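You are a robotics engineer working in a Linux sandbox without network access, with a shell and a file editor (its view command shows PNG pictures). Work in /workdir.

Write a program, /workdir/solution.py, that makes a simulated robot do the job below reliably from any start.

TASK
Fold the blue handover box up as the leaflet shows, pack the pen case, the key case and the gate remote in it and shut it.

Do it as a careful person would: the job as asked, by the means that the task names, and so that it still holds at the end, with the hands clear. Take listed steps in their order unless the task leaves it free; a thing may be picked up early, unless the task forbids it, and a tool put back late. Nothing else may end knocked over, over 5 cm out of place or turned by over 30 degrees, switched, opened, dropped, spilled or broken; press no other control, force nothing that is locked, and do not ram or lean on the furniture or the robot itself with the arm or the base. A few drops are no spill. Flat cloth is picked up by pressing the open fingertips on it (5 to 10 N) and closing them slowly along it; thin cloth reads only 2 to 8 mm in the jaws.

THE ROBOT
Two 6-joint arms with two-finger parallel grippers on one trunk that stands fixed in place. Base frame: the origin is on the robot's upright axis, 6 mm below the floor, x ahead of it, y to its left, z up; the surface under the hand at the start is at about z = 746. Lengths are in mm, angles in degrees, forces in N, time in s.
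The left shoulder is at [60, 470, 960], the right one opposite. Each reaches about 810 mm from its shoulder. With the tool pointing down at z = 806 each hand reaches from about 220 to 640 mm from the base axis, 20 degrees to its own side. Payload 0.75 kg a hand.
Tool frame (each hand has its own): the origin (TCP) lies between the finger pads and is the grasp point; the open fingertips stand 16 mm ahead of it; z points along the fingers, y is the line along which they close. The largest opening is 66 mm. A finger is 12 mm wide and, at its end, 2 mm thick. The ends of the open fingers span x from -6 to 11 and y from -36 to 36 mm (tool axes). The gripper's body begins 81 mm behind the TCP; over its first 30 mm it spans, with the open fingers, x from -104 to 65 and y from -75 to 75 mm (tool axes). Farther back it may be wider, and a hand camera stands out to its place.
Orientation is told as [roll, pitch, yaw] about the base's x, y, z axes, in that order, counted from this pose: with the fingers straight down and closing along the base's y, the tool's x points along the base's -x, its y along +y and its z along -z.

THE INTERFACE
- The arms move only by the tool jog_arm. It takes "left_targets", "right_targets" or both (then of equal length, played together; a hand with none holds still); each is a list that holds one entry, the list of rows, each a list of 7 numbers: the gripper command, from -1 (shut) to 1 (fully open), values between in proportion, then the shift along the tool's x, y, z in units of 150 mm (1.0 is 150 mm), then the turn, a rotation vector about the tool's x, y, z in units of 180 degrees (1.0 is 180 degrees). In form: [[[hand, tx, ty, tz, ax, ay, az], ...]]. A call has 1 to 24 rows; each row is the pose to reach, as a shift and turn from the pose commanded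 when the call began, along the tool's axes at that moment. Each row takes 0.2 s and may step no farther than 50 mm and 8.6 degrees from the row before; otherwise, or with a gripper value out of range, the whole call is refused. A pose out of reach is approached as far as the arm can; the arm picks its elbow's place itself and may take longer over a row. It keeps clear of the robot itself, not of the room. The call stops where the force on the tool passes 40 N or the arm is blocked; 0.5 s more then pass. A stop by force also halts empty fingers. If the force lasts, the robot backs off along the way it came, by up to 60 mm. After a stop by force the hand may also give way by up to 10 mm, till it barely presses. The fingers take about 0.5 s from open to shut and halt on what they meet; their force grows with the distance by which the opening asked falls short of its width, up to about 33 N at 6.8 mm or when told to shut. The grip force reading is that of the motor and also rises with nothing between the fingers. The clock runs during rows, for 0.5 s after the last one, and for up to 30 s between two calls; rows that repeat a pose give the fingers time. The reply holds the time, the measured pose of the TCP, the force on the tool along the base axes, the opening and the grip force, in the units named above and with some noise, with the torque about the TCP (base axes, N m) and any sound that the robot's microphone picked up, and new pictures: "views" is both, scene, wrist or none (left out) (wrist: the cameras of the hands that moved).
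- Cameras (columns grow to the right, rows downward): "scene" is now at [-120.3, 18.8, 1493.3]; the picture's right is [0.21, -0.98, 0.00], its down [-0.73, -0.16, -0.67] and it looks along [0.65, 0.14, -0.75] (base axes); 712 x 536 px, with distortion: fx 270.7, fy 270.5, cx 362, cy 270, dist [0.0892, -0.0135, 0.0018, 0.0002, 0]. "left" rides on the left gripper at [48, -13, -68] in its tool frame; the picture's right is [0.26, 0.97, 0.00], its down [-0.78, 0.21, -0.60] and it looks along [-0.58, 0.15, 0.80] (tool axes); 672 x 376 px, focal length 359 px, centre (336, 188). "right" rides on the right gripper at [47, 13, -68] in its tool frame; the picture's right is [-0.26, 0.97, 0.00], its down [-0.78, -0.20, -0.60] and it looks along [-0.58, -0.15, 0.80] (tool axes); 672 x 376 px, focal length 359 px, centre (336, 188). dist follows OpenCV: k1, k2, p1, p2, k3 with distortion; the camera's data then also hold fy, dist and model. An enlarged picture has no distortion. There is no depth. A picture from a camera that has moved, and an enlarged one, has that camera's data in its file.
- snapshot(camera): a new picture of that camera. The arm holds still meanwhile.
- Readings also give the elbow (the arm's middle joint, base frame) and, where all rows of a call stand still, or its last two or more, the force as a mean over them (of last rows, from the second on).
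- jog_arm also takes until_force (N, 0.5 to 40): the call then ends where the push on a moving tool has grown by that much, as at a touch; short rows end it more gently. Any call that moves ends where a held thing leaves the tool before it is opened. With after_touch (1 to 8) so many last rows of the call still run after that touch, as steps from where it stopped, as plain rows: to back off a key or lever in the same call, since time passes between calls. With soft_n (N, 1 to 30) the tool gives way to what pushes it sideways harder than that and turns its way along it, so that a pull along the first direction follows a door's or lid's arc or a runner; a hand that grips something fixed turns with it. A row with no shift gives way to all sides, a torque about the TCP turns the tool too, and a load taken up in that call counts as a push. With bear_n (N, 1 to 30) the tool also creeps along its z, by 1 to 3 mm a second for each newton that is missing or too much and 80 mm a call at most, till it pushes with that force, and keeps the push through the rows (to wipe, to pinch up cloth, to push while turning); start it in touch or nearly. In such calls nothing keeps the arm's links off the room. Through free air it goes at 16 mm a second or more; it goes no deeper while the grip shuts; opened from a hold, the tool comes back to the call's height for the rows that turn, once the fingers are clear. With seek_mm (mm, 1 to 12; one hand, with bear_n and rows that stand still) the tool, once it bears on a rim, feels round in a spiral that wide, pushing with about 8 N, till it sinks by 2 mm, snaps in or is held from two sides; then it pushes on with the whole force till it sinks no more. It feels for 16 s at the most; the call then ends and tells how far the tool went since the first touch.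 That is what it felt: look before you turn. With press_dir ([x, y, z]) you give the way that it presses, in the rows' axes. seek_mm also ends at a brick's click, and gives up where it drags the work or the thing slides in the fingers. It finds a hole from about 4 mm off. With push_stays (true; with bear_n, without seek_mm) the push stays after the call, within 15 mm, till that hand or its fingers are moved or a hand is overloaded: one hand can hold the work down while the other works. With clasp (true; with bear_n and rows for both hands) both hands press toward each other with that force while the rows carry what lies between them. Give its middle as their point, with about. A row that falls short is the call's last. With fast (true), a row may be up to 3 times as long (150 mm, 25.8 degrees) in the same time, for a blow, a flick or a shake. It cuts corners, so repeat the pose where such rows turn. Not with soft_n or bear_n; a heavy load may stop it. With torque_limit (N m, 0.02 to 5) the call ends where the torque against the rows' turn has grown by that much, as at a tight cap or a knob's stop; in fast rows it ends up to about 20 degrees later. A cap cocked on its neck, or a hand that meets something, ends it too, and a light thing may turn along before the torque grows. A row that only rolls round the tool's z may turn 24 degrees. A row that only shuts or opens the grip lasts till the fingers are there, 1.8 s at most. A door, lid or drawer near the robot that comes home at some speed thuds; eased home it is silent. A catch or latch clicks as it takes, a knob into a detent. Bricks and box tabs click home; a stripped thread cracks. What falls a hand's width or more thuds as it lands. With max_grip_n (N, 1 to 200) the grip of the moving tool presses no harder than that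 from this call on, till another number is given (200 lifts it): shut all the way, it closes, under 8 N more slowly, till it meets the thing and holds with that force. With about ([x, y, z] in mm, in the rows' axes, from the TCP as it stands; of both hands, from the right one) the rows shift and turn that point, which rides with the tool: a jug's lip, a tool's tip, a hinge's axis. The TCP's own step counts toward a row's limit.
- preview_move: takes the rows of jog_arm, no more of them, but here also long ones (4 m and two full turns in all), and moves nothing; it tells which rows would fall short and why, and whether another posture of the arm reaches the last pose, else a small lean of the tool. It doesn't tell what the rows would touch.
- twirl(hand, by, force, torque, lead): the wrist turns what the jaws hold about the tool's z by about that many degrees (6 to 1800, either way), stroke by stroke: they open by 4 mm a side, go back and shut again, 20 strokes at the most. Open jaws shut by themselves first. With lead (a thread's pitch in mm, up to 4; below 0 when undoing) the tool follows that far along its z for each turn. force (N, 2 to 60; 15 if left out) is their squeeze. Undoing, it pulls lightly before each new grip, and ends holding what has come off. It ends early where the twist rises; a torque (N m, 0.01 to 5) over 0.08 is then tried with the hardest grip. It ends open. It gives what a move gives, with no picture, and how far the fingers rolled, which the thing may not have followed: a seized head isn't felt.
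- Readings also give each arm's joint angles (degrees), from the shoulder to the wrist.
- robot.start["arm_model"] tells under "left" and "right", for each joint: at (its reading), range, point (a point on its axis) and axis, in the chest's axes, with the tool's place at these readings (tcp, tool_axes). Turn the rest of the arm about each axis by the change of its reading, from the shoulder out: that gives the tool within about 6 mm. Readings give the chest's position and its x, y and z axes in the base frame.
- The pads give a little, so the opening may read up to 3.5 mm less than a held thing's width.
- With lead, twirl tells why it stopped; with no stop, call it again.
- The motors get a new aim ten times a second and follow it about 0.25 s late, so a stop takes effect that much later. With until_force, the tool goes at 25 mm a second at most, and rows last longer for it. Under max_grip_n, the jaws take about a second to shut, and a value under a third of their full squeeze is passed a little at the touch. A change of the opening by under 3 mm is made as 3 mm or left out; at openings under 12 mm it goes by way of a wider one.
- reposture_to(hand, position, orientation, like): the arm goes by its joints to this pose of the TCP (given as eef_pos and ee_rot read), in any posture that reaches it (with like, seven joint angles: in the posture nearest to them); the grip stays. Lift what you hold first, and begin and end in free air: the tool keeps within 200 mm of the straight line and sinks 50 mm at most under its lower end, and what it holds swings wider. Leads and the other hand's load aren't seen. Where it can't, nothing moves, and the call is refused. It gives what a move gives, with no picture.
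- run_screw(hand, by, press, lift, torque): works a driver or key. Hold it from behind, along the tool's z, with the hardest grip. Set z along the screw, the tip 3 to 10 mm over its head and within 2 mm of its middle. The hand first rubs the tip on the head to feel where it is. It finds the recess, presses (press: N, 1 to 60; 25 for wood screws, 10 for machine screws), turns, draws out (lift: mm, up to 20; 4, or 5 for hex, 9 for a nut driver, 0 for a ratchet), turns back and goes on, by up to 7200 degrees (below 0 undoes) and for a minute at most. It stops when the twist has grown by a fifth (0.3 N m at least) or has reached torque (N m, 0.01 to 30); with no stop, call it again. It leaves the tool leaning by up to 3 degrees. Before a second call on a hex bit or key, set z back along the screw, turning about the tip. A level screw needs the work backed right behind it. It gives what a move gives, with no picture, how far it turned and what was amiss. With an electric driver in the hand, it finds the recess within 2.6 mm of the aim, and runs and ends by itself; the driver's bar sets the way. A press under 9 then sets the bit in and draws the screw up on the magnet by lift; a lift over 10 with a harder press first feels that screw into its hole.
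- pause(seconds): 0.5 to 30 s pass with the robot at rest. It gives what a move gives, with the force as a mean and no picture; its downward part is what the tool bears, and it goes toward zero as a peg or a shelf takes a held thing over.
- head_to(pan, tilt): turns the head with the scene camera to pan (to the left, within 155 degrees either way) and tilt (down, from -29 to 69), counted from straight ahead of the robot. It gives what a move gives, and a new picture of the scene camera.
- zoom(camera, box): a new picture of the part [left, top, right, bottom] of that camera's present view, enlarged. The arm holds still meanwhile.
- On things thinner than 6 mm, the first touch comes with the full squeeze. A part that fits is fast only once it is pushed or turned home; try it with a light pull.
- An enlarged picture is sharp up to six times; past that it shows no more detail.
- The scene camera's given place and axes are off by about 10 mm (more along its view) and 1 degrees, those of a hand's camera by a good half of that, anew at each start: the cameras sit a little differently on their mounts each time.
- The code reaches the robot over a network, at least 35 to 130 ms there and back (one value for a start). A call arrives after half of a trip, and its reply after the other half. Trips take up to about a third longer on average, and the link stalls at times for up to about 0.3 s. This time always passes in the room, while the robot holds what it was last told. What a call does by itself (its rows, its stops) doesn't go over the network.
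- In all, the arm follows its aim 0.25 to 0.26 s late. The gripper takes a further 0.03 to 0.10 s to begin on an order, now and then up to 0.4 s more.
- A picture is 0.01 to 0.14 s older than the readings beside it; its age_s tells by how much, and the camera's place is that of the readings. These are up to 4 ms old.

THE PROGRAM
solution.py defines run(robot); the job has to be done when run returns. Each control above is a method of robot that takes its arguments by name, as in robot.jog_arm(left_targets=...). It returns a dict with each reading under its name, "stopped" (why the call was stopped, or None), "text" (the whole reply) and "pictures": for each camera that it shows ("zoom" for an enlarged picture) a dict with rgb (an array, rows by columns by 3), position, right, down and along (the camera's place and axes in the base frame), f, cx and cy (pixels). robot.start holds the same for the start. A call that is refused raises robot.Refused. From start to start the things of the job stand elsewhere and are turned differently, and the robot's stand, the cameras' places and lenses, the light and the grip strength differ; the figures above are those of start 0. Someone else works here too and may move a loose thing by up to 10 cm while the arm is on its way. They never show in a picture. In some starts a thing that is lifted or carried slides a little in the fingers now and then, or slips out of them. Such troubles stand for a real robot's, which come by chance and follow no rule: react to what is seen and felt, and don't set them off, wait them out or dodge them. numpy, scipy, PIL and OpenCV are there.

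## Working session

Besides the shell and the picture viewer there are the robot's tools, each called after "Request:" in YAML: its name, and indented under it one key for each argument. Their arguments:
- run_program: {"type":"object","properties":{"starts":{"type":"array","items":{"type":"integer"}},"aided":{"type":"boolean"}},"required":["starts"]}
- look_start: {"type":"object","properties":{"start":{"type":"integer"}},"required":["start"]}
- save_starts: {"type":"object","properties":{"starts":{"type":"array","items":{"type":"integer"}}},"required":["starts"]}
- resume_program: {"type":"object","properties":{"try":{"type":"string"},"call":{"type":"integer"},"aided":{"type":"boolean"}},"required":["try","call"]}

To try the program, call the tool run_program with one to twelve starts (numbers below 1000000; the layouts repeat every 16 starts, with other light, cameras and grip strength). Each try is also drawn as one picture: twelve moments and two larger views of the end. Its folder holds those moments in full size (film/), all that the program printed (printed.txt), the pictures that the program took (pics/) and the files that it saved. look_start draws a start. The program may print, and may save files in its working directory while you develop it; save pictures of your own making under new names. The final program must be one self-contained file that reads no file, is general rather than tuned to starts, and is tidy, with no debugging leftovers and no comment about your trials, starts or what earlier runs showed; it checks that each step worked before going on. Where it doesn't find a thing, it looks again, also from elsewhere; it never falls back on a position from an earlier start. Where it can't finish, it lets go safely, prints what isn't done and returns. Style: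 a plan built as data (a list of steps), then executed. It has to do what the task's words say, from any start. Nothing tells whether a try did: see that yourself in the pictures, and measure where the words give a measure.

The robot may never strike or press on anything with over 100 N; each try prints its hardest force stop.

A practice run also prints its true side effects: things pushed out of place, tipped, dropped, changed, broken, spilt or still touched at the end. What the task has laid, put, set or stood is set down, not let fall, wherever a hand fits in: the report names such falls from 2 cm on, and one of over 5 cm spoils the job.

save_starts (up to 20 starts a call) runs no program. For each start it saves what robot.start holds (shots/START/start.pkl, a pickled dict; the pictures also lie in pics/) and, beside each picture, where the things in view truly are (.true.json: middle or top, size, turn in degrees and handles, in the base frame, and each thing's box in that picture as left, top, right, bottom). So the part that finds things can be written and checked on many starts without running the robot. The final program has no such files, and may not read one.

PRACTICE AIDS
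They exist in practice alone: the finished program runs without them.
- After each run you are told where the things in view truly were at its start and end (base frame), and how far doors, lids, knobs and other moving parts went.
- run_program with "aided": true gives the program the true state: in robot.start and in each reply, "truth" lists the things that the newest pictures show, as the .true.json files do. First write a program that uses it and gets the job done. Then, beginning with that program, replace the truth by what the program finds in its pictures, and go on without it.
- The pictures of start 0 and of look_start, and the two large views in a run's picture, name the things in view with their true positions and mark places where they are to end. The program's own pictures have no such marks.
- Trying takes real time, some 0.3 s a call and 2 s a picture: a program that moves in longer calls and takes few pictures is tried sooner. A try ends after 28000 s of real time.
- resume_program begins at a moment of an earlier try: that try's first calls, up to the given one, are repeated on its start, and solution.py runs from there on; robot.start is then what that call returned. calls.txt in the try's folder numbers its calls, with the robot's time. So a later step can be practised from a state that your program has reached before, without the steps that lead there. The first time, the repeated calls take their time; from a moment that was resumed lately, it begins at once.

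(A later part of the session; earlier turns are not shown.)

```bash
cd /workdir && cat src/c_box.py src/d_vision.py
```

```text
# ---------------------------------------------------------------- the box
# Box frame: origin in the middle of the floor panel, y toward the lid, z up.

CARD = 3.0
SIDE_X, WALL_Y, EAR_Y, WING_X = 94.0, 79.0, 75.5, 89.7
SIDE_H, WALL_H, TOP_W, INNER_H, LID_L, WING_H, FLAP_H = 50.8, 51.5, 6.7, 48.6, 147.9, 42.8, 42.8


def mirrored(half):
    return half + [(-x, y) for x, y in reversed(half)]


def blank_panels():
    """name: (parent, a point on the crease, the crease's axis, outline), all on the flat blank."""
    panels = {
        "floor": (None, None, None, mirrored([(94, -79), (94, 79)])),
        "front": ("floor", (0, -79), -X, mirrored([(95.7, -130.5), (95.7, -79)])),
        "top": ("front", (0, -130.5), -X, mirrored([(90.8, -137.2), (91, -130.5)])),
        "inner": ("top", (0, -137.2), -X, mirrored([(33.8, -185.8), (36.2, -188.8), (67.3, -188.8),
                                                    (69.4, -185.8), (88.2, -185.8), (90.8, -137.2)])),
        "back": ("floor", (0, 79), X, mirrored([(94.3, 79), (94.3, 130.5)])),
        "lid": ("back", (0, 130.5), X, mirrored([(90, 130.5), (90, 278.4)])),
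        "flap": ("lid", (0, 278.4), X, mirrored([(84.9, 278.4), (73.2, 321.2)])),
    }
    for s in (-1, 1):
        def outline(*points):
            return [(s * x, y) for x, y in points][::s]

        panels["side", s] = ("floor", (s * SIDE_X, 0), -s * Y, outline((94, -75.7), (144.8, -75.7), (144.8, 75.7), (94, 75.7)))
        panels["front ear", s] = (("side", s), (0, -EAR_Y), -X,
                                  outline((97, -75.5), (97, -135.5), (133, -135.5), (142.9, -115.3), (142.9, -75.5)))
        panels["back ear", s] = (("side", s), (0, EAR_Y), X,
                                 outline((142.9, 75.5), (142.9, 114.2), (133, 134), (97, 134), (97, 75.5)))
        panels["wing", s] = ("lid", (s * WING_X, 0), -s * Y,
                             outline((90, 136.6), (98, 138.4), (106.2, 143.8), (114.5, 152.6), (122.9, 165.1),
                                     (132.5, 183.3), (132.5, 254.9), (90, 271.6)))
    return panels


PANELS = blank_panels()
NAMES = list(PANELS)
OUTLINES = [np.array(p[3], np.float32) for p in PANELS.values()]
SLOTS = [np.array([(s * 33.5, -74.9), (s * 33.5, -70.3), (s * 70, -70.3), (s * 70, -74.9)][::s], np.float32) for s in (-1, 1)]


def panel_map():
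    """Which panel lies at each half millimetre of the flat blank (-1 for none)."""
    chart = np.full((1200, 800), -1, np.int32)
    for index, outline in list(enumerate(OUTLINES)) + [(-1, slot) for slot in SLOTS]:
        cv2.fillPoly(chart, [np.round((outline + 200) * 2).astype(np.int32)], index)
    return chart


PANEL_MAP = panel_map()


def panel_at(points):
    cells = np.clip(np.round((points[..., :2] + 200) * 2), 0, (799, 1199)).astype(int)
    return PANEL_MAP[cells[..., 1], cells[..., 0]]


def cut_edges():
    """Samples along the cut edges of the blank: panel, place, and outward direction."""
    samples = []
    for index, outline in list(enumerate(OUTLINES)) + [(0, slot) for slot in SLOTS]:
        for a, b in zip(outline, np.roll(outline, -1, axis=0)):
            count = int(norm(b - a) / 3)
            out = unit(vec(b[1] - a[1], a[0] - b[0]))
            for share in (np.arange(count) + 0.5) / max(count, 1):
                point = a + (b - a) * share
                if panel_at(point + out) < 0:
                    samples.append((index, *point, 0, *out, 0))
    samples = np.array(samples)
    return samples[:, 0].astype(int), samples[:, 1:4], samples[:, 4:]


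EDGE_PANEL, EDGE_POINT, EDGE_OUT = cut_edges()


def face_points(outline):
    """Points all over a panel, its rim included."""
    rim = [np.linspace(a, b, 2 + int(norm(b - a) / 3)) for a, b in zip(outline, np.roll(outline, -1, axis=0))]
    grid = np.mgrid[-150:150:4, -190:324:4].reshape(2, -1).T.astype(float)
    inside = grid[[cv2.pointPolygonTest(outline, tuple(point), False) > 0 for point in grid]]
    return np.pad(np.vstack(rim + [inside]), ((0, 0), (0, 1)))


FACE_POINTS = [face_points(outline) for outline in OUTLINES]


def carried_by(name):
    """Indices of the panels that move with this panel's crease."""
    return [NAMES.index(name)] + [i for child in NAMES if PANELS[child][0] == name for i in carried_by(child)]


class Box:
    """Pose of the box and the angles of its creases."""

    def __init__(self, T, folds=None):
        self.T = T
        self.folds = dict(folds or dict.fromkeys(NAMES[1:], 0.0))

    def folded(self, changes):
        return Box(self.T, {**self.folds, **changes})

    def at(self, x, y, z):
        return apply(self.T, (x, y, z))

    def frames(self):
        """For each panel, the pose that takes flat blank coordinates to the room."""
        frames = {"floor": self.T}
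        for name in NAMES[1:]:
            parent, point, axis, _ = PANELS[name]
            frames[name] = frames[parent] @ about(vec(*point, 0), axis, self.folds[name])
        return frames

    def raised_points(self, without=()):
        """Points all over the card that stands up from the table."""
        points = np.vstack([apply(T, face) for (name, T), face in zip(self.frames().items(), FACE_POINTS) if name not in without])
        return points[points[:, 2] > self.T[2, 3] + 2.5]

    def cast(self, eye, rays):
        """First panel that each ray from eye meets (-1 for none), and how many ray lengths away."""
        panel, depth = np.full(len(rays), -1), np.full(len(rays), np.inf)
        for index, T in enumerate(self.frames().values()):
            origin, way = apply(inverse(T), eye), rays @ T[:3, :3]
            along = (np.sign(origin[2]) * CARD / 2 - origin[2]) / (way[:, 2] + 1e-9)
            hit = (along > 0) & (along < depth) & (panel_at(origin + way * along[:, None]) == index)
            panel[hit], depth[hit] = index, along[hit]
        return panel, depth


# ---------------------------------------------------------------- seeing

def camera_pose(picture):
    return pose(squared(np.stack([picture["right"], picture["down"], picture["along"]], axis=1)), picture["position"])


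class View:
    """A picture with the pose of its camera."""

    def __init__(self, picture, T):
        self.picture, self.T = picture, T
        self.rgb = picture["rgb"].astype(np.float32)
        self.light = self.rgb.max(axis=2)
        tint = self.rgb[..., 2] - self.rgb[..., 0]
        card = tint > np.maximum(18, 0.3 * self.light)
        self.blue = np.clip(tint / np.median(np.append(tint[card], 60)), -1, 1.2).astype(np.float32)

    def project(self, points):
        p = self.picture
        local = apply(inverse(self.T), points)
        xy = local[..., :2] / np.maximum(local[..., 2:], 1.0)
        if "dist" in p:
            r2 = np.minimum((xy ** 2).sum(-1, keepdims=True), 3)
            xy = xy * (1 + p["dist"][0] * r2 + p["dist"][1] * r2 ** 2)
        return xy * (p["f"], p.get("fy", p["f"])) + (p["cx"] - 0.5, p["cy"] - 0.5)

    def sample(self, image, pixels, outside=np.nan):
        pixels = np.clip(pixels, -99, 9999).astype(np.float32)
        return cv2.remap(image, pixels[..., 0], pixels[..., 1], cv2.INTER_LINEAR, borderValue=outside)

    def from_above(self, image, corner, shape, cell):
        """The image laid on the level plane through corner; rows run along y, columns along x."""
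        rows, columns = np.indices(shape)
        return self.sample(image, self.project(corner + cell * (columns[..., None] * X + rows[..., None] * Y)), 0)

    def slopes(self, points, normals):
        """Pixels along the image normals for each millimetre that the points move."""
        here = self.project(points)
        return np.stack([((self.project(points + 0.1 * axis) - here) * normals).sum(1) * 10 for axis in (X, Y, Z)], axis=1)


def twist_columns(slopes, points, frame):
    """Change of each edge's place for a shift (mm) and turn (degrees) of the points in this frame."""
    turning = np.radians(np.cross(points - frame[:3, 3], slopes))
    return np.hstack([slopes @ frame[:3, :3], turning @ frame[:3, :3]])


def robust_step(J, misses, scale, drift, doubt):
    """Gauss-Newton step that discounts outliers and pulls back toward the first guess."""
    step, prior = np.zeros(J.shape[1]), 1 / np.square(doubt)
    for spread in (3, 2, 1.4, 1, 1):
        weights = 1 / (1 + ((misses - J @ step) / (scale * spread)) ** 2) ** 2 / (2 * scale) ** 2
        H = J.T @ (J * weights[:, None])
        step = np.linalg.solve(H + np.diag(prior), J.T @ (weights * misses) - prior * drift)
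    return step, H


def finger_edges(view, reach):
    """Outline points of the open fingers, their image normals, and how far off the picture shows them."""
    points, normals = [], []
    for finger in (1, -1):
        corners = (FINGER[:8] + Y * OPEN / 2) * (1, finger, 1)
        pixels = view.project(corners)
        hull = cv2.convexHull(pixels.astype(np.float32), returnPoints=False)[:, 0]
        for a, b in zip(hull, np.roll(hull, -1)):
            if min(a, b) < 4:
                run = pixels[b] - pixels[a]
                count = 1 + int(norm(run) / 4)
                points += [corners[a] + (corners[b] - corners[a]) * (k + 0.5) / count for k in range(count)]
                normals += [unit(vec(run[1], -run[0]))] * count
    points, normals = np.array(points), np.array(normals)
    offsets = np.arange(-reach - 3, reach + 3.1, 0.5)
    light = view.sample(view.light, view.project(points)[:, None] + normals[:, None] * offsets[:, None], 0)
    root = np.sqrt(np.minimum(light, 100))
    rise = np.where(root[:, :-10] < 7.5, root[:, 10:] - root[:, :-10], 0)
    window = rise.argmax(1)[:, None] + np.arange(10)
    weights = np.maximum(np.take_along_axis(np.diff(light), window, axis=1), 1e-3) ** 2
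    misses = (weights * (offsets[window] + 0.25)).sum(1) / weights.sum(1)
    found = rise.max(1) > 2.5
    return points[found], normals[found], misses[found]


def fit_mount(views, mount):
    """True pose of a hand camera in the tool frame, from how the open fingers look."""
    drift = np.zeros(6)
    for reach in (70, 50, 30, 15, 8, 4, 3):
        rows, misses = [], []
        for view in views:
            view.T = inverse(small_pose(drift)) @ mount
            points, normals, miss = finger_edges(view, reach)
            rows.append(twist_columns(view.slopes(points, normals), points, np.eye(4)))
            misses.append(miss)
        drift += robust_step(np.vstack(rows), np.concatenate(misses), reach / 4, drift, vec(6, 6, 6, 0.15, 0.15, 0.15))[0]
    return inverse(small_pose(drift)) @ mount


def find_blank(view, height):
    """Rough pose of the flat blank on a table of about this height, or None."""
    cell, corner = 5.0, vec(-350, -900, height)
    votes = np.where(view.blue > 0.5, 1.0, np.where(view.blue < -0.15, -1.0, 0.0) * (view.light > 75))
    chart = view.from_above(votes.astype(np.float32), corner, (400, 310), cell)
    best = (0.0, None)
    for yaw in range(0, 360, 3):
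        shape = np.full((141, 141), 0, np.float32)
        for outline in OUTLINES:
            cv2.fillPoly(shape, [np.round(outline @ spin(Z * yaw)[:2, :2].T / cell + 70).astype(np.int32)], 1)
        pattern = 2 * shape - cv2.dilate(shape, np.ones((7, 7)))
        _, score, _, (column, row) = cv2.minMaxLoc(cv2.matchTemplate(chart, pattern, cv2.TM_CCORR) / shape.sum())
        if score > best[0]:
            best = score, pose(spin(Z * yaw), corner + cell * vec(column + 70, row + 70, 0))
    return best[1] if best[0] > 0.6 else None


def rim_edges(view, reach):
    """Rim points of the flat blank, their image normals, and how far off the picture shows them."""
    points = EDGE_POINT + Z * CARD / 2
    pixels = view.project(points)
    run = unit(view.project(points + np.cross(Z, EDGE_OUT)) - pixels)
    normals = np.stack([-run[:, 1], run[:, 0]], axis=1)
    offsets = np.arange(-reach - 6, reach + 6.1, 0.5)
    probes = pixels[:, None] + normals[:, None] * offsets[:, None]
    blue, light = view.sample(view.blue, probes), view.sample(view.light, probes)
    before, after = blue[:, 12:-13] - 0.3, blue[:, 13:-12] - 0.3
    edge = ((before >= 0) & (after < 0) & (blue[:, 6:-19] > 0.55) & (np.minimum(blue[:, 19:-6], blue[:, 25:]) < 0)
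            & (np.maximum(light[:, 19:-6], light[:, 25:]) > 70))
    places = np.where(edge, offsets[12:-13] + 0.5 * before / (before - after + 1e-9), np.inf)
    misses = places[np.arange(len(points)), np.abs(places).argmin(1)]
    found = np.isfinite(misses)
    return points[found], normals[found], misses[found]


def fit_camera(view):
    """Refine view.T, a camera's pose in the flat blank's frame. Returns the fit's weight matrix, or None."""
    for reach in (60, 50, 40, 30, 20, 12, 8, 5, 3, 3):
        points, normals, misses = rim_edges(view, reach)
        J = -twist_columns(view.slopes(points, normals), points, view.T)
        step, H = robust_step(J, misses, reach / 5, np.zeros(6), vec(12, 12, 12, 4, 4, 4))
        view.T = view.T @ small_pose(step)
    if (np.abs(misses) < 0.7).sum() < max(90, 0.75 * len(misses)):
        return None
    return np.linalg.cholesky(np.linalg.inv(np.linalg.inv(H) + np.diag([0.1] * 3 + [0.004] * 3))).T
```

```bash
cd /workdir && cat src/e_cell.py src/f_fold.py
```

```text
# ---------------------------------------------------------------- the work place

TABLE_GUESS = 742.0


class Cell:
    """The robot, and what it knows of the things on the table."""

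    def __init__(self, robot):
        self.robot = robot
        self.left, self.right = Arm(robot, "left"), Arm(robot, "right")
        self.left.partner, self.right.partner = self.right, self.left
        self.head = robot.start["pictures"]["scene"]
        self.head_pose = camera_pose(self.head)
        self.table = TABLE_GUESS
        self.box = None

    def overview(self):
        return View(self.robot.snapshot(camera="scene")["pictures"]["scene"], self.head_pose)

    def close_up(self, points):
        """Enlarged picture from the head that holds all these points."""
        pixels = View(self.head, self.head_pose).project(points)
        size = self.head["rgb"].shape[1::-1]
        corners = np.clip([pixels.min(0) - 7, pixels.max(0) + 8], 0, size)
        reply = self.robot.zoom(camera="scene", box=[int(v) for v in corners.ravel()])
        return View(reply["pictures"]["zoom"], self.head_pose)

    def hand_view(self, arm):
        return View(self.robot.snapshot(camera=arm.side)["pictures"][arm.side], arm.tool @ arm.mount)

    def park(self, arm):
        side = np.sign(arm.shoulder[1])
        arm.swing(pose(TOOL_DOWN, arm.shoulder + vec(250, side * 60, 110)), OPEN, self.table + 240)

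    def sight_blank(self):
        """Pose of the flat blank as the head sees it."""
        T = find_blank(self.overview(), self.table + CARD / 2)
        if T is None:
            raise Trouble("the flat blank is not in view")
        view = self.close_up(apply(T, EDGE_POINT))
        view.T = inverse(T) @ self.head_pose
        if fit_camera(view) is None:
            raise Trouble("the blank's outline does not fit")
        return self.head_pose @ inverse(view.T)


def level(T):
    return pose(spin(Z * heading(T[:3, 0])), T[:3, 3])


def leaning(arm, point, lean, yaw):
    """Fingers down, then turned about the upright by yaw and leant away from the arm's shoulder."""
    return spin(np.cross(unit((point - arm.shoulder) * (1, 1, 0)), Z) * lean) @ spin(Z * yaw) @ TOOL_DOWN


def find_the_blank(cell):
    for arm in (cell.left, cell.right):
        arm.reposture(shift(Z * 15) @ arm.command)
        cell.park(arm)
    for pan, tilt in ((8, 48), (30, 48), (-15, 48)):
        cell.head = cell.robot.head_to(pan=pan, tilt=tilt)["pictures"]["scene"]
        cell.head_pose = camera_pose(cell.head)
        try:
            T = cell.sight_blank()
        except Trouble:
            continue
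        cell.box = Box(level(T))
        cell.head_pose = cell.box.T @ inverse(T) @ cell.head_pose
        cell.table = T[2, 3] - CARD / 2
        return
    raise Trouble("the flat blank was not found")


def survey_poses(cell, arm):
    """Varied tool poses from which the hand camera sees the blank."""
    centre = cell.box.at(0, 40, 0)
    out = unit((centre - arm.shoulder) * (1, 1, 0))
    across = np.cross(Z, out)
    poses = []
    for lean, cant, yaw, distance in ((0, 0, 0, 380), (20, 20, 60, 330), (50, -15, 130, 340), (20, -20, 90, 300),
                                      (-10, 15, 10, 290), (15, -15, -60, 380), (35, 15, -110, 300)):
        for extra in range(0, 60, 5):
            R = spin(-across * (lean + extra * 0.4)) @ spin(out * cant) @ spin(Z * (heading(out) + yaw)) @ TOOL_DOWN
            sight = R @ unit(arm.mount[:3, 2] - 0.15 * arm.mount[:3, 1])
            T = pose(R, centre - out * extra * 2 - sight * (distance + 3 * extra) - R @ arm.mount[:3, 3])
            T[2, 3] = max(T[2, 3], cell.table + 130, 990 if T[0, 3] < 280 else 0)
            if arm.margin(T) > 8:
                poses.append(T)
                break
    return poses


def calibrate(cell, side):
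    """Find the arm's joint offsets and camera mount from pictures of the flat blank."""
    arm = getattr(cell, side)
    shots = []
    for T in survey_poses(cell, arm):
        arm.swing(T, OPEN, cell.table + 100)
        shots.append((arm.joints(), cell.hand_view(arm)))
    cell.park(arm)
    arm.mount = mount = fit_mount([view for _, view in shots], arm.mount)
    for _ in range(2):
        fits = []
        for q, view in shots:
            view.T = inverse(cell.box.T) @ arm.true_pose(q) @ arm.mount
            weight = fit_camera(view)
            if weight is not None:
                fits.append((q, cell.box.T @ view.T, weight))

        def misfit(x):
            arm.offsets, arm.base, arm.mount = x[:6], x[6:9], about(TIP, x[9:], 1) @ mount
            return np.concatenate([x / np.repeat((2.5, 15, 0.2), (6, 3, 3))] + [
                weight @ pose_vector(inverse(T) @ arm.true_pose(q) @ arm.mount) for q, T, weight in fits])

        misses = misfit(least_squares(misfit, np.zeros(12), loss="soft_l1").x)[12:]
    pickle.dump((fits,mount),open(f'cal_{side}.pkl','wb'))  #DEV
    print('calib', side, len(shots), len(fits), arm.offsets, arm.base, np.abs(misses).reshape(-1, 6).max(1))  #DEV
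    if len(fits) < 4 or np.median(np.abs(misses)) > 2:
        raise Trouble(f"the {side} hand's pictures of the blank do not agree")


# ---------------------------------------------------------------- folding

PRESS = 29.0


class Stance:
    """A way to hold the hand over a crease, with the jaws across it.

    The frame has x from the crease toward its parent panel, y along the crease and z up."""

    def __init__(self, frame, pitch=0.0, inner=1, twist=0.0):
        self.frame, self.pitch, self.inner, self.twist = frame, pitch, inner, twist

    def pose(self, x, z, roll, opening):
        """Tool pose with the inner fingertip at x, z and the hand rolled over toward the parent panel."""
        R = spin(Y * roll) @ spin(X * (self.pitch + self.twist * roll)) @ tool_axes(-Z, X * self.inner)
        low_corner = 5 * R[:, 0] * np.sign(np.round(R[2, 0], 2))
        return self.frame @ tool_at(vec(x, 0, z + 1.7 * max(0.0, sin(roll))) + low_corner, R, self.inner, opening)

    def path(self, *keys, drag=0.0):
        """Goals through keys of (x, z, roll, opening, press), close enough to follow in straight lines."""
        goals, way = [], self.frame[:3, :3] @ vec(drag, 0, -1)
        for a, b in zip(keys, keys[1:]):
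            count = 1 + int(np.abs(np.subtract(b, a)).max() / 3.01)
            goals += [Goal(self.pose(*key[:4]), key[3], way * key[4], self.inner) for key in np.linspace(a, b, count + 1)[1:]]
        return goals

    def tip(self, arm):
        return apply(inverse(self.frame), arm.tip(self.inner))

    def roll(self, arm):
        closing = self.frame[:3, :3].T @ arm.tool[:3, 1] * self.inner
        return heading(vec(closing[0], -closing[2]))


def crease_frame(box, name, along=0.0):
    """Frame on the inner face of the parent panel at this panel's crease."""
    parent, point, axis, _ = PANELS[name]
    return box.frames()[parent] @ pose(np.stack([np.cross(axis, Z), axis, Z], axis=1), vec(*point, CARD / 2) + np.abs(axis) * along)


def squeezing(goals, opening):
    """The same goals with the jaws told to close further than the card lets them."""
    for goal in goals:
        goal.opening = opening
    return goals


def straddle(cell, arm, stance, x, dip, wide, height=8):
    """Set the inner fingertip down on the parent panel, with the other finger beyond the panel's edge."""
    above = stance.pose(x, height, dip, wide)
    if norm(pose_vector(inverse(above) @ arm.target)) < 25 and not arm.astray:
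        arm.move(above, wide)
    else:
        arm.swing(above, wide, cell.table + 90)
    arm.settle(1.5)
    arm.follow(stance.path((x, height, dip, wide, 0), (x, 4, dip, wide, 0), (x, 2, dip, wide, 0), (x, 0, dip, wide, 0), (x, 0, dip, wide, 18)))
    stance.frame = stance.frame @ shift(Z * np.clip(stance.tip(arm)[2], -3, 3))
    note(cell, f'pressed {stance.roll(arm):.1f}', arm, stance.inner)  #DEV


def pinch_up(cell, arm, stance, span, flat, roll, turn, wait):
    """Press the parent panel with one finger, pinch the panel's edge with the other and roll it up."""
    x, dip = min(5.0, (OPEN - span) * 0.4), -115 / span * flat
    wide = min(OPEN, span + x + 8)
    straddle(cell, arm, stance, x, dip, wide)
    N=lambda t:note(cell, f'{t} {stance.roll(arm):.1f}', arm, stance.inner)  #DEV
    dip += np.clip(dip - stance.roll(arm), -1, 2)
    arm.follow(stance.path((x, 0, dip, wide, 18), (x, 0, dip, wide, PRESS))
               + squeezing(stance.path((x, 0, dip, wide, PRESS), (x, 0, dip, span + x, PRESS)), span - 3.5), max_grip_n=15)
    N('pinched')  #DEV
    arm.follow(squeezing(stance.path((x, 0, dip, arm.opening, PRESS), (x, 0, roll, arm.opening, PRESS - roll / 6), drag=0.12), arm.grip), turn=turn)
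    arm.hold(wait)
    N('held')  #DEV
    arm.follow(stance.path((x, 0, roll, arm.opening, 20), (x, 0, roll, arm.opening, 8), (x, 0, roll - 9, wide, 2), (x, 3, 0, wide, 0), (x, 8, 0, wide, 0)))


def crease_over(cell, arm, stance, x, start, wide, tight, roll=46):
    """With the inner fingertip on the parent panel, close the jaws on the raised panel and bend it past upright."""
    straddle(cell, arm, stance, x, start, wide)
    arm.follow(stance.path((x, 0, start, wide, 15), (x, 0, start, tight, 15)), max_grip_n=200)
    note(cell, 'shut', arm, stance.inner)  #DEV
    arm.follow(stance.path((x, 0, start, tight, 15), (x, 0, roll, tight, 10)), turn=2.5)
    arm.hold(9)
    note(cell, f'over {stance.roll(arm):.1f}', arm, stance.inner, 's')  #DEV
    arm.follow(stance.path((x, 0, roll, tight, 10), (x, 0, 0, tight + x, 3), (x, 0, -3, tight + x + 18, 0), (x + 4, 12, -3, tight + x + 22, 0)))
    arm.move(shift(Z * 60) @ arm.target, pace=12)


def roomiest(arm, choices, poses_of):
    """The choice whose poses leave the joints most room, and then lie nearest."""
    def merit(choice):
        poses = poses_of(choice)
        return min(20, *(arm.margin(T) for T in poses)) - 0.01 * np.abs(arm.solve(poses[0]) - arm.aim).sum()

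    return max(choices, key=merit)


def sweep_ear(cell, arm, name, most):
    """Stand one finger on the floor, and close and turn the jaws so that the other one brings the ear to it."""
    rest, card, others = cell.box.folds[name], cell.box.raised_points(), cell.box.raised_points([name])
    hinge = vec(name[1] * SIDE_X, PANELS[name][1][1], CARD / 2)
    along, inward = -Y * np.sign(hinge[1]), -X * name[1]

    def stance(angle, end, radius, finger):
        closing, anchor = along * sin(angle) + inward * cos(angle), hinge + radius * (inward * sin(end) - along * cos(end))
        return Stance(cell.box.T @ pose(np.stack([closing, np.cross(Z, closing), Z], axis=1), anchor), inner=finger)

    def merit(plan):
        start, end, radius, finger = plan
        poses = [stance(angle, *plan[1:]).pose(0, 0, 4, OPEN) for angle in (start, end)]
        from_hinge = radius * cos(end - rest) + OPEN * sin(start - rest)
        room = min(7, arm.clearance(card, poses[0], OPEN)) + min(0, arm.clearance(others, poses[1] @ shift(Y * finger * 31.5), 3)) / 8
        return (min(end, rest + 95) + 12 * room + 2 * min(15, *map(arm.margin, poses))
                - 3 * max(0, abs(from_hinge - 30) - 12) + 0.3 * radius - 0.01 * np.abs(arm.solve(poses[0]) - arm.aim).sum())

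    start, *plan = max(itertools.product(rest + np.arange(0, 30, 7), range(most, 69, -10), (40, 45, 50), (1, -1)), key=merit)
    first = stance(start, *plan)
    print('ear plan', start, plan, arm.clearance(card, first.pose(0, 0, 4, OPEN), OPEN))  #DEV
    straddle(cell, arm, first, 0, 4, OPEN, height=62)
    hinge[2] = apply(inverse(cell.box.T), first.frame[:3, 3])[2]
    sweep = [(stance(angle, *plan).pose(0, 0, 4, wide), wide) for angle, wide in np.linspace((start, OPEN), (plan[0], 3), 19)]
    arm.follow([Goal(T, wide, -Z * 18, first.inner) for T, wide in sweep], max_grip_n=200)
    arm.hold(8)
    note(cell, 'swept', arm, first.inner)  #DEV
    arm.follow([Goal(T, wide, -Z * 8, first.inner) for T, wide in sweep[::-1][:15]], turn=6)
    arm.move(shift(Z * 65) @ arm.target, pace=12)


def stroke(cell, arm, stance, x, keys, wait=8):
    """With the inner fingertip pressed on the parent panel, go through keys of (roll, opening) and back."""
    straddle(cell, arm, stance, x, *keys[0], height=55)
    arm.follow(stance.path(*[(x, 0, *key, 18) for key in keys]), turn=2.5, max_grip_n=200)
    arm.hold(wait)
    note(cell, f'over {stance.roll(arm):.1f}', arm, stance.inner)  #DEV
    arm.follow(stance.path(*[(x, 0, *key, 6) for key in keys[::-1]], (x, 3, *keys[0], 0)))
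    arm.move(shift(Z * 65) @ arm.target, pace=12)
```

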